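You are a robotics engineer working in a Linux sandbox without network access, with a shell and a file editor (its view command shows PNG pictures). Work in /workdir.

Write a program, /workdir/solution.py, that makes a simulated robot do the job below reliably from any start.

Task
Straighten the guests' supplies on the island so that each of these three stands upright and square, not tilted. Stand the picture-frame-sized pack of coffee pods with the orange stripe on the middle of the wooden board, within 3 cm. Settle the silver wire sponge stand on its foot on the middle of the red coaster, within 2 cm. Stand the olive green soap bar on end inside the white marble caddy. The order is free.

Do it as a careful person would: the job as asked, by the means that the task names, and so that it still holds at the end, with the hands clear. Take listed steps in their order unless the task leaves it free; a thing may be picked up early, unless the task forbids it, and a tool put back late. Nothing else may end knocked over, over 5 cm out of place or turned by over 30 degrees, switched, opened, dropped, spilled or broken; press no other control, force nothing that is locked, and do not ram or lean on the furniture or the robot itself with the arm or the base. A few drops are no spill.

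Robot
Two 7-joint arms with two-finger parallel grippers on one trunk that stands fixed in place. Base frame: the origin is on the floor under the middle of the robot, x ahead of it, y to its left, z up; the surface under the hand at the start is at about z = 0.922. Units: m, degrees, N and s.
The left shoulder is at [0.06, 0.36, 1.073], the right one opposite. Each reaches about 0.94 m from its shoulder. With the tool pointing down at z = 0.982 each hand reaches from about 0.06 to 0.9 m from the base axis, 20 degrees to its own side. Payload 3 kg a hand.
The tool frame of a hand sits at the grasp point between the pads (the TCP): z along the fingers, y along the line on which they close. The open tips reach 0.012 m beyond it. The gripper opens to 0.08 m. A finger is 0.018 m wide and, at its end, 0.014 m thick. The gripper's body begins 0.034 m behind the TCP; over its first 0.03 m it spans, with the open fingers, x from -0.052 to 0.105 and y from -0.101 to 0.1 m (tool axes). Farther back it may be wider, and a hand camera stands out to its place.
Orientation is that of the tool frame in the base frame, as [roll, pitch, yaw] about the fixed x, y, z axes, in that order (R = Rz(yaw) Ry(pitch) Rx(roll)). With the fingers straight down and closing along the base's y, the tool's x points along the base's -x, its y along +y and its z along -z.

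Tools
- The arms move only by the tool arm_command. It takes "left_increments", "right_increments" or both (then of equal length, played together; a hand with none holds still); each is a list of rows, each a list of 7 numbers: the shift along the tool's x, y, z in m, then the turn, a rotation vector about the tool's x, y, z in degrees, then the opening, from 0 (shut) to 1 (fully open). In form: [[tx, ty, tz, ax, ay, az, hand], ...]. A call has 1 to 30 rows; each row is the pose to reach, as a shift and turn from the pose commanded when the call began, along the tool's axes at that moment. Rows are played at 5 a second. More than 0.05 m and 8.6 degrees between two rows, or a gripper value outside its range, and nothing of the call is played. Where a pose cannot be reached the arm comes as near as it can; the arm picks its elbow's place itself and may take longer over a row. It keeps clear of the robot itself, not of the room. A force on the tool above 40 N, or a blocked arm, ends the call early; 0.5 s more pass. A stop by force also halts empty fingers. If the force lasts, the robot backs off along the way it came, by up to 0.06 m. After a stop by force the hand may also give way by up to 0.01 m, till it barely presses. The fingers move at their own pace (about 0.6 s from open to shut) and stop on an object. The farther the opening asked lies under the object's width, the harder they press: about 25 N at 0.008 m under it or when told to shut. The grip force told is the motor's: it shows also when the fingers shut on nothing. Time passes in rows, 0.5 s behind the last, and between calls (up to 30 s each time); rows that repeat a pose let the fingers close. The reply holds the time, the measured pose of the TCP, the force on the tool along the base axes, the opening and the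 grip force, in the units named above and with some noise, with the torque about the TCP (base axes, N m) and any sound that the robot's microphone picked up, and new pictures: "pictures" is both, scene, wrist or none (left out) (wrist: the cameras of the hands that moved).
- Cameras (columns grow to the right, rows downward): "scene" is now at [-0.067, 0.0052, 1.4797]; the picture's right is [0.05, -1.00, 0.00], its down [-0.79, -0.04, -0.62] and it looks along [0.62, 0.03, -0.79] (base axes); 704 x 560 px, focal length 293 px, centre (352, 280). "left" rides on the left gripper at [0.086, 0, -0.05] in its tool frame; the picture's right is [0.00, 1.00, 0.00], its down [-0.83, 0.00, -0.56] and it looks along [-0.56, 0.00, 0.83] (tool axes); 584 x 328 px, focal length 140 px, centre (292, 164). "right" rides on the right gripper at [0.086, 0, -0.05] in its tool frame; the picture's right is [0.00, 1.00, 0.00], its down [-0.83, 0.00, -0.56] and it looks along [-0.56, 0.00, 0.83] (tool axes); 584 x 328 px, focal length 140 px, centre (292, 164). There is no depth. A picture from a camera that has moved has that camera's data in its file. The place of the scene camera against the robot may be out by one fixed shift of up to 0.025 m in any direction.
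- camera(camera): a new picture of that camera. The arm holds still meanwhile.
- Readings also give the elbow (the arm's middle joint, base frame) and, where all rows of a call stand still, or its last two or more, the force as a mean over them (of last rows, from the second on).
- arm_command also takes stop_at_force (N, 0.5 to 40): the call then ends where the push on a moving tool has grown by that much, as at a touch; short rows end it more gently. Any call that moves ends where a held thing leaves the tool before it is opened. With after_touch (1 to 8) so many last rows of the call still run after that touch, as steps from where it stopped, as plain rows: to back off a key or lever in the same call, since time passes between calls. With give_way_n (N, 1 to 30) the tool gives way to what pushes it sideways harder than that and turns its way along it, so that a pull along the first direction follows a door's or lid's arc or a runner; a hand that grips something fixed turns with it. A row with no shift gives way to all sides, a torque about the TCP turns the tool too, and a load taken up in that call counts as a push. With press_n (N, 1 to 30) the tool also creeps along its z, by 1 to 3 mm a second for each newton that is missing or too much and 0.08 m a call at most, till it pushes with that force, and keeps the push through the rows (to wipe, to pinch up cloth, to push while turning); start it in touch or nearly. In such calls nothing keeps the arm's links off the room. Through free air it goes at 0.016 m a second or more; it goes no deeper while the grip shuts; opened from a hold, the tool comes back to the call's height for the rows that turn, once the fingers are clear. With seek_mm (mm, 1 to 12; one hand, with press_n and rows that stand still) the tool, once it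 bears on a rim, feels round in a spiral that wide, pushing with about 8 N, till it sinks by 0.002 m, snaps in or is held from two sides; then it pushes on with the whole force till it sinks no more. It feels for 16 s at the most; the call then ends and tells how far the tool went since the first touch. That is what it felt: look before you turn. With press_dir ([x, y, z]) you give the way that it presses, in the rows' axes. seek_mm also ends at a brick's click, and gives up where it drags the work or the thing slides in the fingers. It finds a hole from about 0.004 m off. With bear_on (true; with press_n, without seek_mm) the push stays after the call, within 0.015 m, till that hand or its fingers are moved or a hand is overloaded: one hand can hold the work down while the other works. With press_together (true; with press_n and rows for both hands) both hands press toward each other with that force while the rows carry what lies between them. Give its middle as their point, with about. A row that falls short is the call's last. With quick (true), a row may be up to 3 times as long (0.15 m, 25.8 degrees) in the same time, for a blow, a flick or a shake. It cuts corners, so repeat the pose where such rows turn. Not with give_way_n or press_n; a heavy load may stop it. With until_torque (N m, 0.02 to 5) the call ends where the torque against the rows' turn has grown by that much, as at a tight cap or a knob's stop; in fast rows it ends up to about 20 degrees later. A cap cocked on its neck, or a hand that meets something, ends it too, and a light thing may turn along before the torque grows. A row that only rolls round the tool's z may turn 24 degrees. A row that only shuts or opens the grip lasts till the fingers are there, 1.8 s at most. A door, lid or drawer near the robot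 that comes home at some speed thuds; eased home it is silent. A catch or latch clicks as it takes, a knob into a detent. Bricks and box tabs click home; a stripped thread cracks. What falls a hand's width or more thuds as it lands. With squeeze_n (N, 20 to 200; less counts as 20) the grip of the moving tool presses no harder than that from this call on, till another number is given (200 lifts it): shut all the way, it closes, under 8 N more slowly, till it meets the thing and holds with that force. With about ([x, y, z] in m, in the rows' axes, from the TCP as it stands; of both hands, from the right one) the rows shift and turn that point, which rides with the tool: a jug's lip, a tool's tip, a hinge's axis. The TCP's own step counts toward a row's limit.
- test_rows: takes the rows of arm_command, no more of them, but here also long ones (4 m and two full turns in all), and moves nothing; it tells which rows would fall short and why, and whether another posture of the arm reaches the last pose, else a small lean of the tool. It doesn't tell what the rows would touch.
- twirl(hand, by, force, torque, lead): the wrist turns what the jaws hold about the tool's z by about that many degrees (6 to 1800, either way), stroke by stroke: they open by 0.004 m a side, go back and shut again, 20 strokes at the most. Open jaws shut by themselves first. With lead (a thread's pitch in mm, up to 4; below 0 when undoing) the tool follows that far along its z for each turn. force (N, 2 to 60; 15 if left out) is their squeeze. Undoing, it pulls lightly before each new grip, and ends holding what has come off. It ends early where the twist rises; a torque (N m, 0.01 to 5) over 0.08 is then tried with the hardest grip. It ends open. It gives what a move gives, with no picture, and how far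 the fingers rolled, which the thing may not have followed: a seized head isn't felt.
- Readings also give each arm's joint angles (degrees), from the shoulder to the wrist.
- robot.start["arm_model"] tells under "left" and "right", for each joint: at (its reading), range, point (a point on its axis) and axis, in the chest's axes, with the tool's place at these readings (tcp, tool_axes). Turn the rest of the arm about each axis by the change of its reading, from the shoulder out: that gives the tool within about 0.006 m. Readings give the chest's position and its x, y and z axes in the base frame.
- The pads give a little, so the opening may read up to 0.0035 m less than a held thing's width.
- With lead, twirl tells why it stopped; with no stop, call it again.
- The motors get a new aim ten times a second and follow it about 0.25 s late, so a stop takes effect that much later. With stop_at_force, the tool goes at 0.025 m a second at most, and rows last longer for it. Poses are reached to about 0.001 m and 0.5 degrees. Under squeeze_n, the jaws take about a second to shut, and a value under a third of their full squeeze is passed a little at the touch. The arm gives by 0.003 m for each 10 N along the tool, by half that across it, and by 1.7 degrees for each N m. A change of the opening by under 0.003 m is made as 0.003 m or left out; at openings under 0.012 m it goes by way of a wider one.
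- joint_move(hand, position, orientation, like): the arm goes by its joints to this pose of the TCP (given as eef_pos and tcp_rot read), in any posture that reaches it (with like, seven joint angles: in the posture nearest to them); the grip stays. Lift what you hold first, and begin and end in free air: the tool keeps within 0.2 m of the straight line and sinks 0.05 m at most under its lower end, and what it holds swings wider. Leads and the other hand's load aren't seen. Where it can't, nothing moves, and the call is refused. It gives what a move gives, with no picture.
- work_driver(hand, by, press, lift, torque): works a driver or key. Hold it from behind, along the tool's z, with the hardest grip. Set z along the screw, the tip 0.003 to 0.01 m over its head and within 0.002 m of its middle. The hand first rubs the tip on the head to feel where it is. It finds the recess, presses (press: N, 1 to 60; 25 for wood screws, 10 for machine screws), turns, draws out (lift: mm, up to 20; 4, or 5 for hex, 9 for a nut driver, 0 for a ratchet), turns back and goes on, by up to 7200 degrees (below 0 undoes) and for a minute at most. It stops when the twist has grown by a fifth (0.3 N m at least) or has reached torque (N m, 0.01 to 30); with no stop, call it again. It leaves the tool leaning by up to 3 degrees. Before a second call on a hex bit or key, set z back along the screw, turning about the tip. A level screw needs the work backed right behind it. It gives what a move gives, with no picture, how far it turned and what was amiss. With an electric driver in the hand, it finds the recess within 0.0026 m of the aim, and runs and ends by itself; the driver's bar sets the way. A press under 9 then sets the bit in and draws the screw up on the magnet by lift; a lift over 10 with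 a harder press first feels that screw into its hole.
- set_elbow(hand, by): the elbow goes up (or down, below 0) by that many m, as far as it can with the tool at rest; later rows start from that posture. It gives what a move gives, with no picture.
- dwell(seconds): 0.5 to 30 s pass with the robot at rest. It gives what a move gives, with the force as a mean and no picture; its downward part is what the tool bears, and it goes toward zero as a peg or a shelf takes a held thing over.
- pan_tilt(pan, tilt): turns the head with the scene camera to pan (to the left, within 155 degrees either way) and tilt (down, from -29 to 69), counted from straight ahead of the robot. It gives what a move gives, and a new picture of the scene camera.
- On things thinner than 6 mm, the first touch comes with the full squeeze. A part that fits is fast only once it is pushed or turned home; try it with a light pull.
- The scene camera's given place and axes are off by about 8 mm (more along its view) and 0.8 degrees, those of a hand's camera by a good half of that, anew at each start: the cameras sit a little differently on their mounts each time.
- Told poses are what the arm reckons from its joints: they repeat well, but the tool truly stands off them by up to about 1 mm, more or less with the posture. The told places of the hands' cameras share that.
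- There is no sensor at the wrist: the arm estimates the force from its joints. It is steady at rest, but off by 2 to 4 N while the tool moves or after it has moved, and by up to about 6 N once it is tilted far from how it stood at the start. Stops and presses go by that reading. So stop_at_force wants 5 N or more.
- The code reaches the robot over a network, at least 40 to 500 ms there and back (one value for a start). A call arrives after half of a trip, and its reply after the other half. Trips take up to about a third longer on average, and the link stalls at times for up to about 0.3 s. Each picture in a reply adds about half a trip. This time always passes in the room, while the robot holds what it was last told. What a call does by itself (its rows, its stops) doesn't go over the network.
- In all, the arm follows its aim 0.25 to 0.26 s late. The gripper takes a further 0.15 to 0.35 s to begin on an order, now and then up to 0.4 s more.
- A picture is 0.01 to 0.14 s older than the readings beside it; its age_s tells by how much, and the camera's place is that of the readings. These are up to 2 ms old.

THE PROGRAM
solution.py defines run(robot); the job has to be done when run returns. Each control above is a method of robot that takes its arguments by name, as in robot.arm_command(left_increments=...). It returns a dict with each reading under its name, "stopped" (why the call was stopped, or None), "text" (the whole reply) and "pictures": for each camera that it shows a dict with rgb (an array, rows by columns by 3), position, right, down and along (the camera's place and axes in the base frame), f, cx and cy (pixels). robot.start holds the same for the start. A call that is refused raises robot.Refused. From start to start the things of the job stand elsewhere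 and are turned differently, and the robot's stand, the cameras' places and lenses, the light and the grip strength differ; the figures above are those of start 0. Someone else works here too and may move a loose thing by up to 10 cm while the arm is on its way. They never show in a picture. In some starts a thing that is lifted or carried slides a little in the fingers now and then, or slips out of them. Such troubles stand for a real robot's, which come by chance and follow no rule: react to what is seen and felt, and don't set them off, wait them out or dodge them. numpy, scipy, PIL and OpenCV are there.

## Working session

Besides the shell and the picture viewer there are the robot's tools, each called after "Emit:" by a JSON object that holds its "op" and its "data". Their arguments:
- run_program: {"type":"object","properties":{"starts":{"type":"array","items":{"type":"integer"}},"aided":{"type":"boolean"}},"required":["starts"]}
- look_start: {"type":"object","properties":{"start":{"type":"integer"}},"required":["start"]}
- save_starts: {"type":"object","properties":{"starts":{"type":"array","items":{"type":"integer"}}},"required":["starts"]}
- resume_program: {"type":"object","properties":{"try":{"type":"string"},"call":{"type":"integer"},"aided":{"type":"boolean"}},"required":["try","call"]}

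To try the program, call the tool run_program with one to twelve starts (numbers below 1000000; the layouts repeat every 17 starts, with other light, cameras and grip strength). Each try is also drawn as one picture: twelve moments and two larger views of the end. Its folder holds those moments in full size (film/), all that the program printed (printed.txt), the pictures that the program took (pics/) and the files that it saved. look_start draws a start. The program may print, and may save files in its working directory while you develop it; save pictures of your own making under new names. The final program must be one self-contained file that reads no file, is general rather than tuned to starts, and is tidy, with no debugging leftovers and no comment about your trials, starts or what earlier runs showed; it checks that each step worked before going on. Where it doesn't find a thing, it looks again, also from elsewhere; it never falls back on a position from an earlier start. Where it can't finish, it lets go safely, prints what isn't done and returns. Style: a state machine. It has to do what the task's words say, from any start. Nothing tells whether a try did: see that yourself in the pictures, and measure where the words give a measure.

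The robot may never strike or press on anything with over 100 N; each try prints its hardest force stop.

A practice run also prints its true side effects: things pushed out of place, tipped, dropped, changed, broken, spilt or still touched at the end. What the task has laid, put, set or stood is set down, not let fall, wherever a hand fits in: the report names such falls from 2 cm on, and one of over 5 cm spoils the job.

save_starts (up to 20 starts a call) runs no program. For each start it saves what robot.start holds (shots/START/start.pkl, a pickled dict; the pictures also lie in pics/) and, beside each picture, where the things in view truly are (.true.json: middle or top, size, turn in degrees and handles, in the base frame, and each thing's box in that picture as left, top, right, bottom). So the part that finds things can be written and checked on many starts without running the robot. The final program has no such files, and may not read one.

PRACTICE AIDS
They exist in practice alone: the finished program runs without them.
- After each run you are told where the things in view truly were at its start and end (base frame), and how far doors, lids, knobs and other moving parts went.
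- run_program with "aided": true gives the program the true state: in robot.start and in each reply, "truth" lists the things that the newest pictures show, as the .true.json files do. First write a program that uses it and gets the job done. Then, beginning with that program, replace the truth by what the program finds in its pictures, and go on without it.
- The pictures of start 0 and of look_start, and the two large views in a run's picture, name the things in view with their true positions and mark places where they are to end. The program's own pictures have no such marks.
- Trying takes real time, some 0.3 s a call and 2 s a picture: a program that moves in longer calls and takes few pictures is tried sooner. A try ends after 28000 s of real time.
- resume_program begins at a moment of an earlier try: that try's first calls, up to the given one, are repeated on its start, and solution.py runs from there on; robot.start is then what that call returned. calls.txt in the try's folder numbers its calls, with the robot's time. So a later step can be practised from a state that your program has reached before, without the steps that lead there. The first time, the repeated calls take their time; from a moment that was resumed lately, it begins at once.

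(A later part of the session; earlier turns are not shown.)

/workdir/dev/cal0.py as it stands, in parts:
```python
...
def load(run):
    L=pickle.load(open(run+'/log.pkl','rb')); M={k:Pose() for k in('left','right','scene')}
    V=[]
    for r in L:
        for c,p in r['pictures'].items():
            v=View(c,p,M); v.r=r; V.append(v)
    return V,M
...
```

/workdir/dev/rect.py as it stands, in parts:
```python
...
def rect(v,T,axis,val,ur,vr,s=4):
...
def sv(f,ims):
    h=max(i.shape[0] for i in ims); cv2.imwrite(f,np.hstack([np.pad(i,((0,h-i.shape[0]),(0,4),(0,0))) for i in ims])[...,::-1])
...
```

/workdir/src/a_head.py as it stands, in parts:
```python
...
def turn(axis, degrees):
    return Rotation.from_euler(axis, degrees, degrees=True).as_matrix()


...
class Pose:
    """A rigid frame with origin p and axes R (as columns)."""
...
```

Emit:
{"op": "run_program", "data": {"starts": [5,6,8,13], "aided": true}}

```text
start 5: the program ran to its end; ended at 73 s after 56 calls; force stops 0; side effects: none; picture: runs/004_start5/film.png
truly, at the start (base frame, m): pack of refillable pods middle [0.295, 0.176, 1.004], turned -90.0 degrees; serving board top [0.476, -0.209, 0.944], turned -90.0 degrees; wire sponge stand middle [0.267, -0.165, 1.014], turned 67.0 degrees; silicone coaster middle [0.265, 0.045, 0.924], turned 144.0 degrees; olive soap bar middle [0.491, 0.362, 0.968], turned -151.0 degrees; marble caddy well top [0.647, 0.041, 0.929], turned -90.0 degrees; wooden board middle [0.476, -0.209, 0.933], turned -90.0 degrees; sprung end of the grey-tipped tension rod middle [0.35, 0.417, 0.93], slid to -0.0 (shut 0.0, open 0.05); marble caddy middle [0.647, 0.041, 0.985], turned -90.0 degrees; bottle stopper middle [0.63, 0.062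, 0.975], turned -96.0 degrees; bottle stopper middle [0.661, 0.093, 0.983], turned -96.0 degrees; sprung end of the white-tipped tension rod middle [0.592, -0.469, 0.885], slid to -0.0 (shut 0.0, open 0.05); hand towel middle [0.575, 0.548, 0.933], its own corners [[0.487, 0.41, 0.925], [0.494, 0.407, 0.93], [0.501, 0.409, 0.936], [0.488, 0.425, 0.941]], 26% lying open; grey-tipped tension rod middle [0.35, 0.605, 0.93], turned -90.0 degrees; white-tipped tension rod middle [0.403, -0.469, 0.885], turned 0.0 degrees
truly, at the end (base frame, m): pack of refillable pods middle [0.296, 0.174, 1.004], turned -90.0 degrees; serving board top [0.476, -0.209, 0.944], turned -90.0 degrees; wire sponge stand middle [0.267, -0.165, 1.014], turned 67.0 degrees; silicone coaster middle [0.265, 0.045, 0.924], turned 144.0 degrees; olive soap bar middle [0.491, 0.362, 0.968], turned -151.0 degrees; sprung end of the grey-tipped tension rod middle [0.35, 0.417, 0.93], slid to -0.0 (shut 0.0, open 0.05); grey-tipped tension rod middle [0.35, 0.605, 0.93], turned -90.0 degrees; white-tipped tension rod middle [0.403, -0.469, 0.885], turned 0.0 degrees; hand towel middle [0.575, 0.548, 0.933], its own corners [[0.487, 0.41, 0.925], [0.494, 0.407, 0.93], [0.501, 0.409, 0.936], [0.488, 0.425, 0.941]], 26% lying open; wooden board middle [0.476, -0.209, 0.933], turned -90.0 degrees; sprung end of the white-tipped tension rod middle [0.592, -0.469, 0.885], slid to -0.0 (shut 0.0, open 0.05)
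truly, parts that move: sprung end of the grey-tipped tension rod slides from 0 (shut) to 50 (open) mm: -0 at the start, -0 to -0 on the way, -0 at the end; sprung end of the white-tipped tension rod slides from 0 (shut) to 50 (open) mm: -0 at the start, -0 to -0 on the way, -0 at the end; right island drawer slides from 0 (shut) to 300 (open) mm: 0 at the start, 0 to 0 on the way, 0 at the end; left island drawer slides from 0 (shut) to 300 (open) mm: 0 at the start, 0 to 0 on the way, 0 at the end
4, 0.407, 1.3671]
right_eef_pos: [0.2463, -0.1561, 1.0821]
right_tcp_rot: [180.0, -0.2, -113.0]
right_force: [2.0, -1.9, -1.8]
right_moment: [0.16, 0.39, 0.08]
right_opening: 0.0318
right_grip_force: 38.6
right_joint angles: [24.2, -56.0, 20.1, 160.2, 17.1, 75.0, -35.9]
right_elbow: [-0.151, -0.4239, 1.3141]
right joints allow a turn about the tool's z of: [190.0, -250.0]
chest position: [-0.0, -0.0001, 1.073]
chest axes: [[1.0, 0.0, 0.0], [0.0, 1.0, 0.0], [0.0, 0.0, 1.0]]
head pan, tilt: [5.1, 52.5]
stopped in row 10 (right hand): the force on the tool changed by as much as was asked; the commanded pose now lies on the row's line, as far along as the tool got
wire s down [0.2463, -0.1561, 1.0821] 0.0318 38.6 [[0.267, -0.166, 1.015], 67.0, 0]
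[2.0, -1.9, -1.8]
wire s away [0.246, -0.1571, 1.2001] 0.04 0.0 [[0.267, -0.165, 1.014], 67.0, 0]
olive  hover [0.4905, 0.3615, 1.0531] 0.0799 0.1 [[0.491, 0.362, 0.968], -151.0, 0]
olive  shut [0.491, 0.3619, 1.0035] 0.0281 39.0 [[0.491, 0.362, 0.968], -151.0, 0]
olive  lifted [0.4909, 0.362, 1.1022] 0.0281 39.4 [[0.49, 0.362, 1.067], -151.0, 0]
olive  near [0.4908, 0.362, 1.009] 0.0281 38.4 [[0.491, 0.362, 0.974], -151.0, 0]
STOP stopped in row 10 (left hand): the force on the tool changed by as much as was asked; the commanded pose now lies on the row's line, as far along as the tool got
short 0.010718675291284766 time_s: 66.0
left_eef_pos: [0.4916, 0.3622, 1.0037]
left_tcp_rot: [179.9, 0.0, -151.0]
left_force: [-0.6, -0.4, 0.4]
left_moment: [-0.03, -0.09, 0.0]
left_opening: 0.0281
left_grip_force: 39.3
left_joint angles: [-2.7, -14.8, 2.4, 145.6, 0.7, 49.2, 28.1]
left_elbow: [0.059, 0.3559, 1.3999]
right_eef_pos: [0.3798, -0.4496, 1.2802]
right_tcp_rot: [179.8, -0.2, -135.1]
right_force: [-1.0, 0.6, 0.5]
right_moment: [-0.02, 0.01, -0.14]
right_opening: 0.04
right_grip_force: 0.0
right_joint angles: [6.5, -39.9, -13.9, 123.1, -8.9, 96.1, -50.0]
right_elbow: [-0.0778, -0.396, 1.3672]
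left joints allow a turn about the tool's z of: [280.0, -100.0]
chest position: [-0.0, -0.0001, 1.073]
chest axes: [[1.0, 0.0, 0.0], [0.0, 1.0, 0.0], [0.0, 0.0, 1.0]]
head pan, tilt: [5.1, 52.5]
stopped in row 10 (left hand): the force on the tool changed by as much as was asked; the commanded pose now lies on the row's line, as far along as the tool got
olive  down [0.4916, 0.3622, 1.0037] 0.0281 39.3 [[0.491, 0.362, 0.968], -151.0, 0]
[-0.6, -0.4, 0.4]
olive  away [0.4903, 0.3627, 1.1997] 0.037 0.0 [[0.491, 0.362, 0.968], -151.0, 0]

start 6: the program ran to its end; ended at 69 s after 56 calls; force stops 0; side effects: none; picture: runs/004_start6/film.png
truly, at the start (base frame, m): pack of refillable pods middle [0.48, 0.255, 1.004], turned -90.0 degrees; serving board top [0.484, -0.187, 0.944], turned -84.0 degrees; wire sponge stand middle [0.247, -0.15, 1.014], turned -175.0 degrees; silicone coaster middle [0.312, 0.076, 0.924], turned 103.0 degrees; olive soap bar middle [0.352, 0.326, 0.968], turned 101.0 degrees; marble caddy well top [0.596, 0.091, 0.929], turned -90.0 degrees; sprung end of the grey-tipped tension rod middle [0.3, 0.467, 0.93], slid to -0.0 (shut 0.0, open 0.05); bottle stopper middle [0.61, 0.143, 0.983], turned -96.0 degrees; bottle stopper middle [0.579, 0.112, 0.975], turned -96.0 degrees; wooden board middle [0.484, -0.187, 0.933], turned -84.0 degrees; marble caddy middle [0.596, 0.091, 0.985], turned -90.0 degrees; hand towel middle [0.525, 0.599, 0.933], its own corners [[0.436, 0.46, 0.925], [0.444, 0.457, 0.93], [0.451, 0.459, 0.936], [0.438, 0.475, 0.941]], 26% lying open; hand towel middle [0.739, 0.399, 0.928], its own corners [[0.651, 0.117, 0.925], [0.654, 0.117, 0.931], [0.657, 0.674, 0.931], [0.654, 0.677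, 0.925]], 53% lying open; sprung end of the white-tipped tension rod middle [0.542, -0.419, 0.885], slid to -0.0 (shut 0.0, open 0.05); grey-tipped tension rod middle [0.3, 0.655, 0.93], turned -90.0 degrees
truly, at the end (base frame, m): pack of refillable pods middle [0.481, 0.255, 1.004], turned -90.0 degrees; serving board top [0.484, -0.187, 0.944], turned -84.0 degrees; wire sponge stand middle [0.245, -0.15, 1.014], turned -175.0 degrees; silicone coaster middle [0.312, 0.076, 0.924], turned 103.0 degrees; olive soap bar middle [0.353, 0.326, 0.968], turned 101.0 degrees; sprung end of the grey-tipped tension rod middle [0.3, 0.467, 0.93], slid to -0.0 (shut 0.0, open 0.05); hand towel middle [0.525, 0.599, 0.933], its own corners [[0.436, 0.46, 0.925], [0.444, 0.457, 0.93], [0.451, 0.459, 0.936], [0.438, 0.475, 0.941]], 26% lying open; grey-tipped tension rod middle [0.3, 0.655, 0.93], turned -90.0 degrees; white-tipped tension rod middle [0.353, -0.419, 0.885], turned 0.0 degrees; sprung end of the white-tipped tension rod middle [0.542, -0.419, 0.885], slid to -0.0 (shut 0.0, open 0.05); wooden board middle [0.484, -0.187, 0.933], turned -84.0 degrees
truly, parts that move: sprung end of the grey-tipped tension rod slides from 0 (shut) to 50 (open) mm: -0 at the start, -0 to -0 on the way, -0 at the end; sprung end of the white-tipped tension rod slides from 0 (shut) to 50 (open) mm: -0 at the start, -0 to -0 on the way, -0 at the end; right island drawer slides from 0 (shut) to 300 (open) mm: 0 at the start, 0 to 0 on the way, 0 at the end; left island drawer slides from 0 (shut) to 300 (open) mm: 0 at the start, 0 to 0 on the way, 0 at the end
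.072, 0.4002, 1.3693]
right_eef_pos: [0.249, -0.1722, 1.0811]
right_tcp_rot: [179.9, -0.1, -174.9]
right_force: [0.5, -0.2, -1.9]
right_moment: [0.06, 0.07, 0.13]
right_opening: 0.0319
right_grip_force: 26.2
right_joint angles: [7.4, -64.2, 30.5, 160.6, 27.7, 81.3, 12.1]
right_elbow: [-0.197, -0.3508, 1.2751]
right joints allow a turn about the tool's z of: [130.0, -300.0]
chest position: [-0.0, -0.0002, 1.0731]
chest axes: [[1.0, 0.0, 0.0], [0.0, 1.0, 0.0], [0.0, 0.0, 1.0]]
head pan, tilt: [-4.8, 54.4]
stopped in row 10 (right hand): the force on the tool changed by as much as was asked; the commanded pose now lies on the row's line, as far along as the tool got
wire s down [0.249, -0.1722, 1.0811] 0.0319 26.2 [[0.246, -0.15, 1.014], -175.0, 0]
[0.5, -0.2, -1.9]
wire s away [0.249, -0.1726, 1.1998] 0.04 0.0 [[0.245, -0.15, 1.014], -175.0, 0]
olive  hover [0.352, 0.3257, 1.0532] 0.0797 0.1 [[0.352, 0.326, 0.968], 101.0, 0]
olive  shut [0.3528, 0.3265, 1.0039] 0.0279 26.1 [[0.353, 0.326, 0.968], 101.0, 0]
olive  lifted [0.3512, 0.326, 1.1033] 0.0279 25.7 [[0.351, 0.326, 1.067], 101.0, 0]
olive  near [0.3524, 0.3261, 1.0083] 0.0279 25.5 [[0.353, 0.326, 0.972], 101.0, 1]
STOP stopped in row 9 (left hand): the force on the tool changed by as much as was asked; the commanded pose now lies on the row's line, as far along as the tool got
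short 0.011103603018840214 time_s: 62.9
left_eef_pos: [0.3522, 0.3258, 1.0041]
left_tcp_rot: [179.7, 0.1, 101.0]
left_force: [0.4, -0.2, 0.2]
left_moment: [-0.05, 0.08, 0.13]
left_opening: 0.0279
left_grip_force: 26.0
left_joint angles: [17.4, -44.4, -11.8, 167.8, -10.0, 56.0, -64.6]
left_elbow: [-0.091, 0.4251, 1.355]
right_eef_pos: [0.3783, -0.4507, 1.2812]
right_tcp_rot: [-179.7, -0.1, -135.2]
right_force: [1.2, -0.1, -0.8]
right_moment: [0.17, 0.22, 0.1]
right_opening: 0.04
right_grip_force: 0.1
right_joint angles: [8.1, -40.5, -14.8, 123.2, -9.9, 96.2, -49.1]
right_elbow: [-0.08, -0.4011, 1.365]
left joints allow a turn about the tool's z of: [190.0, -240.0]
chest position: [-0.0, -0.0002, 1.0731]
chest axes: [[1.0, 0.0, 0.0], [0.0, 1.0, 0.0], [0.0, 0.0, 1.0]]
head pan, tilt: [-4.8, 54.4]
stopped in row 9 (left hand): the force on the tool changed by as much as was asked; the commanded pose now lies on the row's line, as far along as the tool got
olive  down [0.3522, 0.3258, 1.0041] 0.0279 26.0 [[0.353, 0.326, 0.968], 101.0, 1]
[0.4, -0.2, 0.2]
olive  away [0.3531, 0.326, 1.1998] 0.0369 0.1 [[0.353, 0.326, 0.968], 101.0, 0]

start 8: the program ran to its end; ended at 62 s after 46 calls; force stops 0; side effects: soap bar tipped; sponge stand tipped; picture: runs/004_start8/film.png
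truly, at the start (base frame, m): pack of refillable pods middle [0.408, 0.143, 1.004], turned -90.0 degrees; serving board top [0.76, -0.238, 0.944], turned 174.0 degrees; wire sponge stand middle [0.373, -0.128, 1.014], turned -135.0 degrees; silicone coaster middle [0.319, 0.065, 0.924], turned -162.0 degrees; olive soap bar middle [0.331, 0.271, 0.968], turned 48.0 degrees; marble caddy well top [0.696, -0.009, 0.929], turned -90.0 degrees; wooden board middle [0.76, -0.238, 0.933], turned 174.0 degrees; marble caddy middle [0.696, -0.009, 0.985], turned -90.0 degrees; bottle stopper middle [0.679, 0.012, 0.975], turned -96.0 degrees; sprung end of the grey-tipped tension rod middle [0.4, 0.367, 0.93], slid to -0.0 (shut 0.0, open 0.05); hand towel middle [0.625, 0.499, 0.933], its own corners [[0.536, 0.36, 0.925], [0.544, 0.357, 0.93], [0.551, 0.359, 0.936], [0.538, 0.375, 0.941]], 26% lying open; bottle stopper middle [0.71, 0.043, 0.983], turned -96.0 degrees; hand towel middle [0.839, 0.299, 0.928], its own corners [[0.751, 0.017, 0.925], [0.754, 0.017, 0.931], [0.757, 0.574, 0.931], [0.754, 0.577, 0.925]], 53% lying open; sprung end of the white-tipped tension rod middle [0.642, -0.519, 0.885], slid to -0.0 (shut 0.0, open 0.05); white-tipped tension rod middle [0.453, -0.519, 0.885], turned 0.0 degrees; grey-tipped tension rod middle [0.4, 0.555, 0.93], turned -90.0 degrees
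truly, at the end (base frame, m): pack of refillable pods middle [0.429, 0.124, 1.004], turned -103.0 degrees; serving board top [0.76, -0.238, 0.944], turned 174.0 degrees; wire sponge stand middle [0.48, -0.165, 0.975], turned -113.0 degrees; silicone coaster middle [0.319, 0.065, 0.924], turned -162.0 degrees; olive soap bar middle [0.382, 0.224, 0.936], turned 38.0 degrees; marble caddy well top [0.696, -0.009, 0.929], turned -90.0 degrees; grey-tipped tension rod middle [0.4, 0.555, 0.93], turned -90.0 degrees; sprung end of the grey-tipped tension rod middle [0.4, 0.367, 0.93], slid to -0.0 (shut 0.0, open 0.05); white-tipped tension rod middle [0.453, -0.519, 0.885], turned 0.0 degrees; hand towel middle [0.625, 0.499, 0.933], its own corners [[0.536, 0.36, 0.925], [0.544, 0.357, 0.93], [0.551, 0.359, 0.936], [0.538, 0.375, 0.941]], 26% lying open
truly, parts that move: sprung end of the grey-tipped tension rod slides from 0 (shut) to 50 (open) mm: -0 at the start, -0 to -0 on the way, -0 at the end; sprung end of the white-tipped tension rod slides from 0 (shut) to 50 (open) mm: -0 at the start, -0 to -0 on the way, -0 at the end; right island drawer slides from 0 (shut) to 300 (open) mm: 0 at the start, 0 to 0 on the way, 0 at the end; left island drawer slides from 0 (shut) to 300 (open) mm: 0 at the start, 0 to 0 on the way, 0 at the end
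_grip_force: 14.8
right_joint angles: [7.5, -40.2, -14.4, 123.2, -9.3, 95.9, -49.6]
right_elbow: [-0.0791, -0.399, 1.3659]
left joints allow a turn about the tool's z of: [150.0, -280.0]
chest position: [-0.0004, -0.0001, 1.0731]
chest axes: [[1.0, 0.0, 0.0004], [0.0, 1.0, 0.0002], [-0.0004, -0.0002, 1.0]]
head pan, tilt: [0.2, 39.2]
short 0.004531004303683635 time_s: 54.5
left_eef_pos: [0.3319, 0.2704, 1.0074]
left_tcp_rot: [178.5, -0.2, 48.1]
left_force: [-0.1, 0.7, 31.2]
left_mean force: [0.22, 0.55, 30.82]
left_moment: [-1.89, -1.4, 0.05]
left_opening: 0.0282
left_grip_force: 24.7
left_joint angles: [31.0, -48.1, -14.5, 169.3, -12.3, 57.1, -104.2]
left_elbow: [-0.085, 0.4709, 1.3429]
right_eef_pos: [0.3798, -0.4493, 1.2802]
right_tcp_rot: [-179.9, 0.1, -135.0]
right_force: [0.5, 0.1, 1.0]
right_mean force: [0.41, 0.23, 1.08]
right_moment: [-0.3, -0.11, 0.17]
right_opening: 0.0
right_grip_force: 15.0
right_joint angles: [7.5, -40.1, -14.4, 123.2, -9.3, 95.9, -49.6]
right_elbow: [-0.0791, -0.399, 1.3659]
left joints allow a turn about the tool's z of: [150.0, -280.0]
chest position: [-0.0005, -0.0001, 1.0731]
chest axes: [[1.0, 0.0, 0.0004], [0.0, 1.0, 0.0002], [-0.0004, -0.0002, 1.0]]
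head pan, tilt: [0.2, 39.2]
olive  shut [0.3319, 0.2704, 1.0074] 0.0282 24.7 [[0.332, 0.27, 0.968], 48.0, 1]
STOP stopped in row 9 (left hand): the held thing left the tool; the commanded pose is now the measured one
short 0.025220031720836644 time_s: 56.9
left_eef_pos: [0.3322, 0.2679, 1.078]
left_tcp_rot: [-174.9, -0.3, 48.2]
left_force: [1.3, -1.8, 1.4]
left_moment: [0.08, 0.08, 0.03]
left_opening: 0.0
left_grip_force: 19.6
left_joint angles: [32.7, -47.2, -11.1, 157.0, -10.1, 74.7, -103.3]
left_elbow: [-0.0799, 0.4689, 1.3469]
right_eef_pos: [0.3803, -0.4492, 1.2801]
right_tcp_rot: [-180.0, 0.0, -135.0]
right_force: [-0.1, 0.3, 1.1]
right_moment: [-0.1, -0.22, 0.05]
right_opening: 0.0
right_grip_force: 14.8
right_joint angles: [7.5, -40.1, -14.4, 123.2, -9.3, 95.9, -49.6]
right_elbow: [-0.0791, -0.399, 1.3659]
left joints allow a turn about the tool's z of: [150.0, -290.0]
chest position: [-0.0001, -0.0, 1.0731]
chest axes: [[1.0, 0.0, 0.0], [0.0, 1.0, 0.0001], [0.0, -0.0001, 1.0]]
head pan, tilt: [0.2, 39.2]
stopped in row 9 (left hand): the held thing left the tool; the commanded pose is now the measured one
olive  lifted [0.3322, 0.2679, 1.078] 0.0 19.6 [[0.382, 0.224, 0.936], 38.0, 90]
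olive  away [0.3311, 0.2714, 1.1996] 0.0 19.0 [[0.382, 0.224, 0.936], 38.0, 90]

start 13: the program ran to its end; ended at 82 s after 56 calls; force stops 0; side effects: none; picture: runs/004_start13/film.png
truly, at the start (base frame, m): pack of refillable pods middle [0.537, 0.114, 1.004], turned -90.0 degrees; serving board top [0.634, -0.181, 0.944], turned 157.0 degrees; wire sponge stand middle [0.265, -0.252, 1.014], turned -11.0 degrees; silicone coaster middle [0.265, 0.09, 0.924], turned -86.0 degrees; olive soap bar middle [0.311, 0.305, 0.968], turned 150.0 degrees; wooden board middle [0.634, -0.181, 0.933], turned 157.0 degrees; sprung end of the white-tipped tension rod middle [0.592, -0.419, 0.885], slid to -0.0 (shut 0.0, open 0.05); bottle stopper middle [0.66, 0.143, 0.983], turned -96.0 degrees; bottle stopper middle [0.629, 0.112, 0.975], turned -96.0 degrees; marble caddy middle [0.646, 0.091, 0.985], turned -90.0 degrees; white-tipped tension rod middle [0.403, -0.419, 0.885], turned 0.0 degrees; sprung end of the grey-tipped tension rod middle [0.35, 0.467, 0.93], slid to -0.0 (shut 0.0, open 0.05)
truly, at the end (base frame, m): pack of refillable pods middle [0.538, 0.115, 1.004], turned -90.0 degrees; serving board top [0.634, -0.181, 0.944], turned 157.0 degrees; wire sponge stand middle [0.265, -0.253, 1.014], turned -11.0 degrees; silicone coaster middle [0.265, 0.09, 0.924], turned -86.0 degrees; olive soap bar middle [0.312, 0.305, 0.968], turned 150.0 degrees; sprung end of the grey-tipped tension rod middle [0.35, 0.467, 0.93], slid to -0.0 (shut 0.0, open 0.05); grey-tipped tension rod middle [0.35, 0.655, 0.93], turned -90.0 degrees; white-tipped tension rod middle [0.403, -0.419, 0.885], turned 0.0 degrees; hand towel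 middle [0.575, 0.599, 0.933], its own corners [[0.486, 0.46, 0.925], [0.494, 0.457, 0.93], [0.501, 0.459, 0.936], [0.488, 0.475, 0.941]], 26% lying open; sprung end of the white-tipped tension rod middle [0.592, -0.419, 0.885], slid to -0.0 (shut 0.0, open 0.05)
truly, parts that move: sprung end of the white-tipped tension rod slides from 0 (shut) to 50 (open) mm: -0 at the start, -0 to -0 on the way, -0 at the end; sprung end of the grey-tipped tension rod slides from 0 (shut) to 50 (open) mm: -0 at the start, -0 to -0 on the way, -0 at the end; right island drawer slides from 0 (shut) to 300 (open) mm: 0 at the start, 0 to 0 on the way, 0 at the end; left island drawer slides from 0 (shut) to 300 (open) mm: 0 at the start, 0 to 0 on the way, 0 at the end
6.5]
left_elbow: [-0.0711, 0.3919, 1.3699]
right_eef_pos: [0.2689, -0.2294, 1.0824]
right_tcp_rot: [-179.8, 0.2, 168.9]
right_force: [-0.6, -0.8, -3.0]
right_moment: [0.14, 0.03, 0.18]
right_opening: 0.032
right_grip_force: 36.9
right_joint angles: [-0.2, -67.1, 26.1, 162.9, 23.9, 82.4, 18.4]
right_elbow: [-0.202, -0.3229, 1.264]
right joints allow a turn about the tool's z of: [130.0, -310.0]
chest position: [0.0, 0.0, 1.0729]
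chest axes: [[1.0, 0.0, 0.0], [0.0, 1.0, 0.0], [0.0, 0.0, 1.0]]
head pan, tilt: [1.2, 44.0]
stopped in row 10 (right hand): the force on the tool changed by as much as was asked; the commanded pose now lies on the row's line, as far along as the tool got
wire s down [0.2689, -0.2294, 1.0824] 0.032 36.9 [[0.265, -0.252, 1.014], -11.0, 1]
[-0.6, -0.8, -3.0]
wire s away [0.27, -0.2305, 1.1998] 0.04 0.0 [[0.265, -0.253, 1.014], -11.0, 0]
olive  hover [0.31, 0.3059, 1.0525] 0.0798 0.1 [[0.311, 0.305, 0.968], 150.0, 0]
olive  shut [0.3113, 0.3053, 1.0032] 0.028 37.1 [[0.311, 0.305, 0.968], 151.0, 0]
olive  lifted [0.3102, 0.3046, 1.1026] 0.028 37.0 [[0.311, 0.305, 1.068], 150.0, 0]
olive  near [0.3119, 0.305, 1.0085] 0.028 37.1 [[0.312, 0.305, 0.974], 150.0, 0]
STOP stopped in row 10 (left hand): the force on the tool changed by as much as was asked; the commanded pose now lies on the row's line, as far along as the tool got
short 0.009925220400575292 time_s: 74.9
left_eef_pos: [0.3117, 0.3051, 1.0029]
left_tcp_rot: [179.9, 0.0, 150.3]
left_force: [0.7, -0.7, -1.2]
left_moment: [-0.04, 0.01, 0.17]
left_opening: 0.028
left_grip_force: 36.6
left_joint angles: [5.8, -53.9, 7.6, 173.0, 6.9, 60.8, -22.8]
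left_elbow: [-0.1469, 0.37, 1.3251]
right_eef_pos: [0.3807, -0.449, 1.2788]
right_tcp_rot: [179.6, 0.0, -134.9]
right_force: [0.6, -1.3, 0.4]
right_moment: [0.02, 0.05, 0.06]
right_opening: 0.04
right_grip_force: 0.1
right_joint angles: [7.0, -39.8, -14.2, 123.2, -8.8, 96.1, -50.0]
right_elbow: [-0.0769, -0.397, 1.367]
left joints allow a turn about the tool's z of: [240.0, -190.0]
chest position: [0.0, 0.0, 1.0729]
chest axes: [[1.0, 0.0, 0.0], [0.0, 1.0, 0.0], [0.0, 0.0, 1.0]]
head pan, tilt: [1.2, 44.0]
stopped in row 10 (left hand): the force on the tool changed by as much as was asked; the commanded pose now lies on the row's line, as far along as the tool got
olive  down [0.3117, 0.3051, 1.0029] 0.028 36.6 [[0.312, 0.305, 0.968], 150.0, 0]
[0.7, -0.7, -1.2]
olive  away [0.3101, 0.3051, 1.2002] 0.037 0.1 [[0.312, 0.305, 0.968], 150.0, 0]
```

```bash
cd /workdir; for s in 8 6; do grep -E '^(pack|wire|olive|STOP)' runs/004_start$s/printed.txt | grep -vE 'hover|near' | cut -c1-110; done
```

```text
pack o shut [0.4326, 0.1431, 1.0644] 0.0024 24.6 [[0.408, 0.143, 1.004], -90.0, 0]
pack o lifted [0.4331, 0.143, 1.1657] 0.0024 25.4 [[0.408, 0.143, 1.105], -90.0, 0]
STOP stopped in row 10 (left hand): the force on the tool changed by as much as was asked; the commanded pose 
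pack o down [0.4337, 0.1423, 1.0645] 0.0024 24.7 [[0.409, 0.142, 1.004], -90.0, 0]
pack o away [0.4327, 0.1426, 1.2001] 0.0126 0.0 [[0.409, 0.142, 1.004], -90.0, 0]
wire s shut [0.3889, -0.1444, 1.0816] 0.0321 25.4 [[0.373, -0.129, 1.014], -135.0, 0]
STOP stopped in row 9 (right hand): the held thing left the tool; the commanded pose is now the measured one
wire s lifted [0.3887, -0.1439, 1.1618] 0.0 14.4 [[0.478, -0.167, 0.976], -114.0, 65]
wire s away [0.389, -0.1442, 1.1996] 0.0 15.2 [[0.48, -0.165, 0.975], -113.0, 64]
olive  shut [0.3319, 0.2704, 1.0074] 0.0282 24.7 [[0.332, 0.27, 0.968], 48.0, 1]
STOP stopped in row 9 (left hand): the held thing left the tool; the commanded pose is now the measured one
olive  lifted [0.3322, 0.2679, 1.078] 0.0 19.6 [[0.382, 0.224, 0.936], 38.0, 90]
olive  away [0.3311, 0.2714, 1.1996] 0.0 19.0 [[0.382, 0.224, 0.936], 38.0, 90]
pack o shut [0.5055, 0.2553, 1.0642] 0.0025 26.0 [[0.481, 0.255, 1.004], -90.0, 0]
pack o lifted [0.5044, 0.255, 1.1659] 0.0025 25.8 [[0.48, 0.255, 1.106], -90.0, 0]
STOP stopped in row 10 (left hand): the force on the tool changed by as much as was asked; the commanded pose 
pack o down [0.5058, 0.2551, 1.0643] 0.0025 25.5 [[0.481, 0.255, 1.004], -90.0, 0]
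pack o away [0.5047, 0.2549, 1.2005] 0.0124 0.1 [[0.481, 0.255, 1.004], -90.0, 0]
wire s shut [0.2491, -0.1721, 1.0809] 0.0319 26.0 [[0.246, -0.15, 1.014], -175.0, 0]
wire s lifted [0.2496, -0.1717, 1.1824] 0.0319 26.1 [[0.246, -0.15, 1.115], -175.0, 1]
STOP stopped in row 10 (right hand): the force on the tool changed by as much as was asked; the commanded pose
wire s down [0.249, -0.1722, 1.0811] 0.0319 26.2 [[0.246, -0.15, 1.014], -175.0, 0]
wire s away [0.249, -0.1726, 1.1998] 0.04 0.0 [[0.245, -0.15, 1.014], -175.0, 0]
olive  shut [0.3528, 0.3265, 1.0039] 0.0279 26.1 [[0.353, 0.326, 0.968], 101.0, 0]
olive  lifted [0.3512, 0.326, 1.1033] 0.0279 25.7 [[0.351, 0.326, 1.067], 101.0, 0]
STOP stopped in row 9 (left hand): the force on the tool changed by as much as was asked; the commanded pose n
olive  down [0.3522, 0.3258, 1.0041] 0.0279 26.0 [[0.353, 0.326, 0.968], 101.0, 1]
olive  away [0.3531, 0.326, 1.1998] 0.0369 0.1 [[0.353, 0.326, 0.968], 101.0, 0]
```

View /workdir/runs/004_start8/film.png

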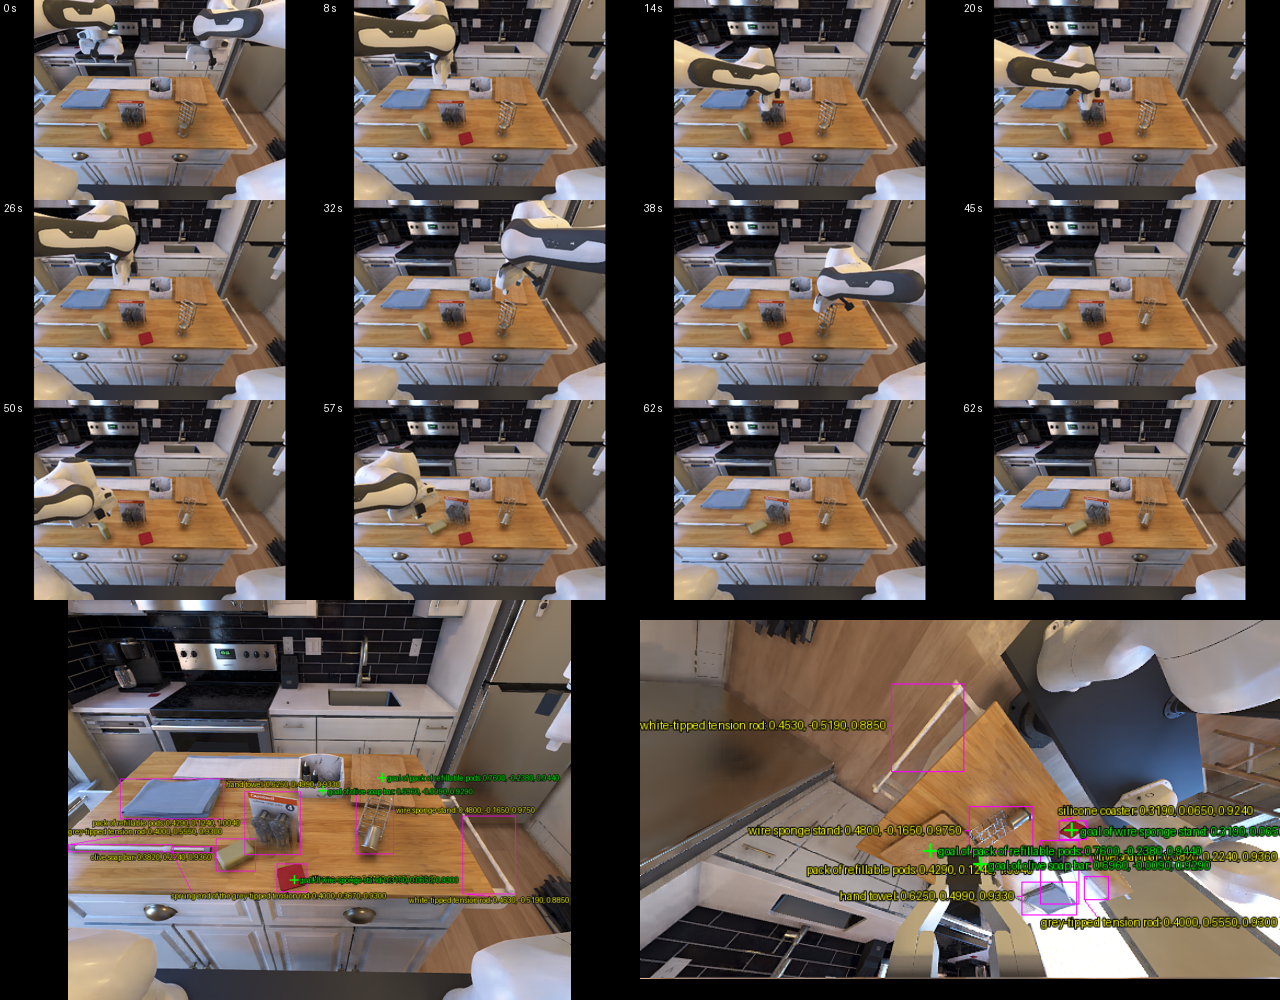

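```bash
cd /workdir; cat > dev/rect3.py <<'E'
from rect import *
V,M=load('runs/003_start0')
for k,(p,R) in pickle.load(open('dev/m002.pkl','rb')).items(): M[k]=Pose(p,R)
H=[v for v in V if v.r.get('tag')=='hand']
def T(v): return Pose(v.r['right_eef_pos'],turn('xyz',v.r['right_tcp_rot']))
sv('dev/a.png',[rect(H[1],T(H[1]),1,5,(-80,120),(-200,20),3),rect(H[2],T(H[2]),0,-9,(-120,120),(-200,20),3)])
E
python3 dev/rect3.py
```

```text
(no output)
```

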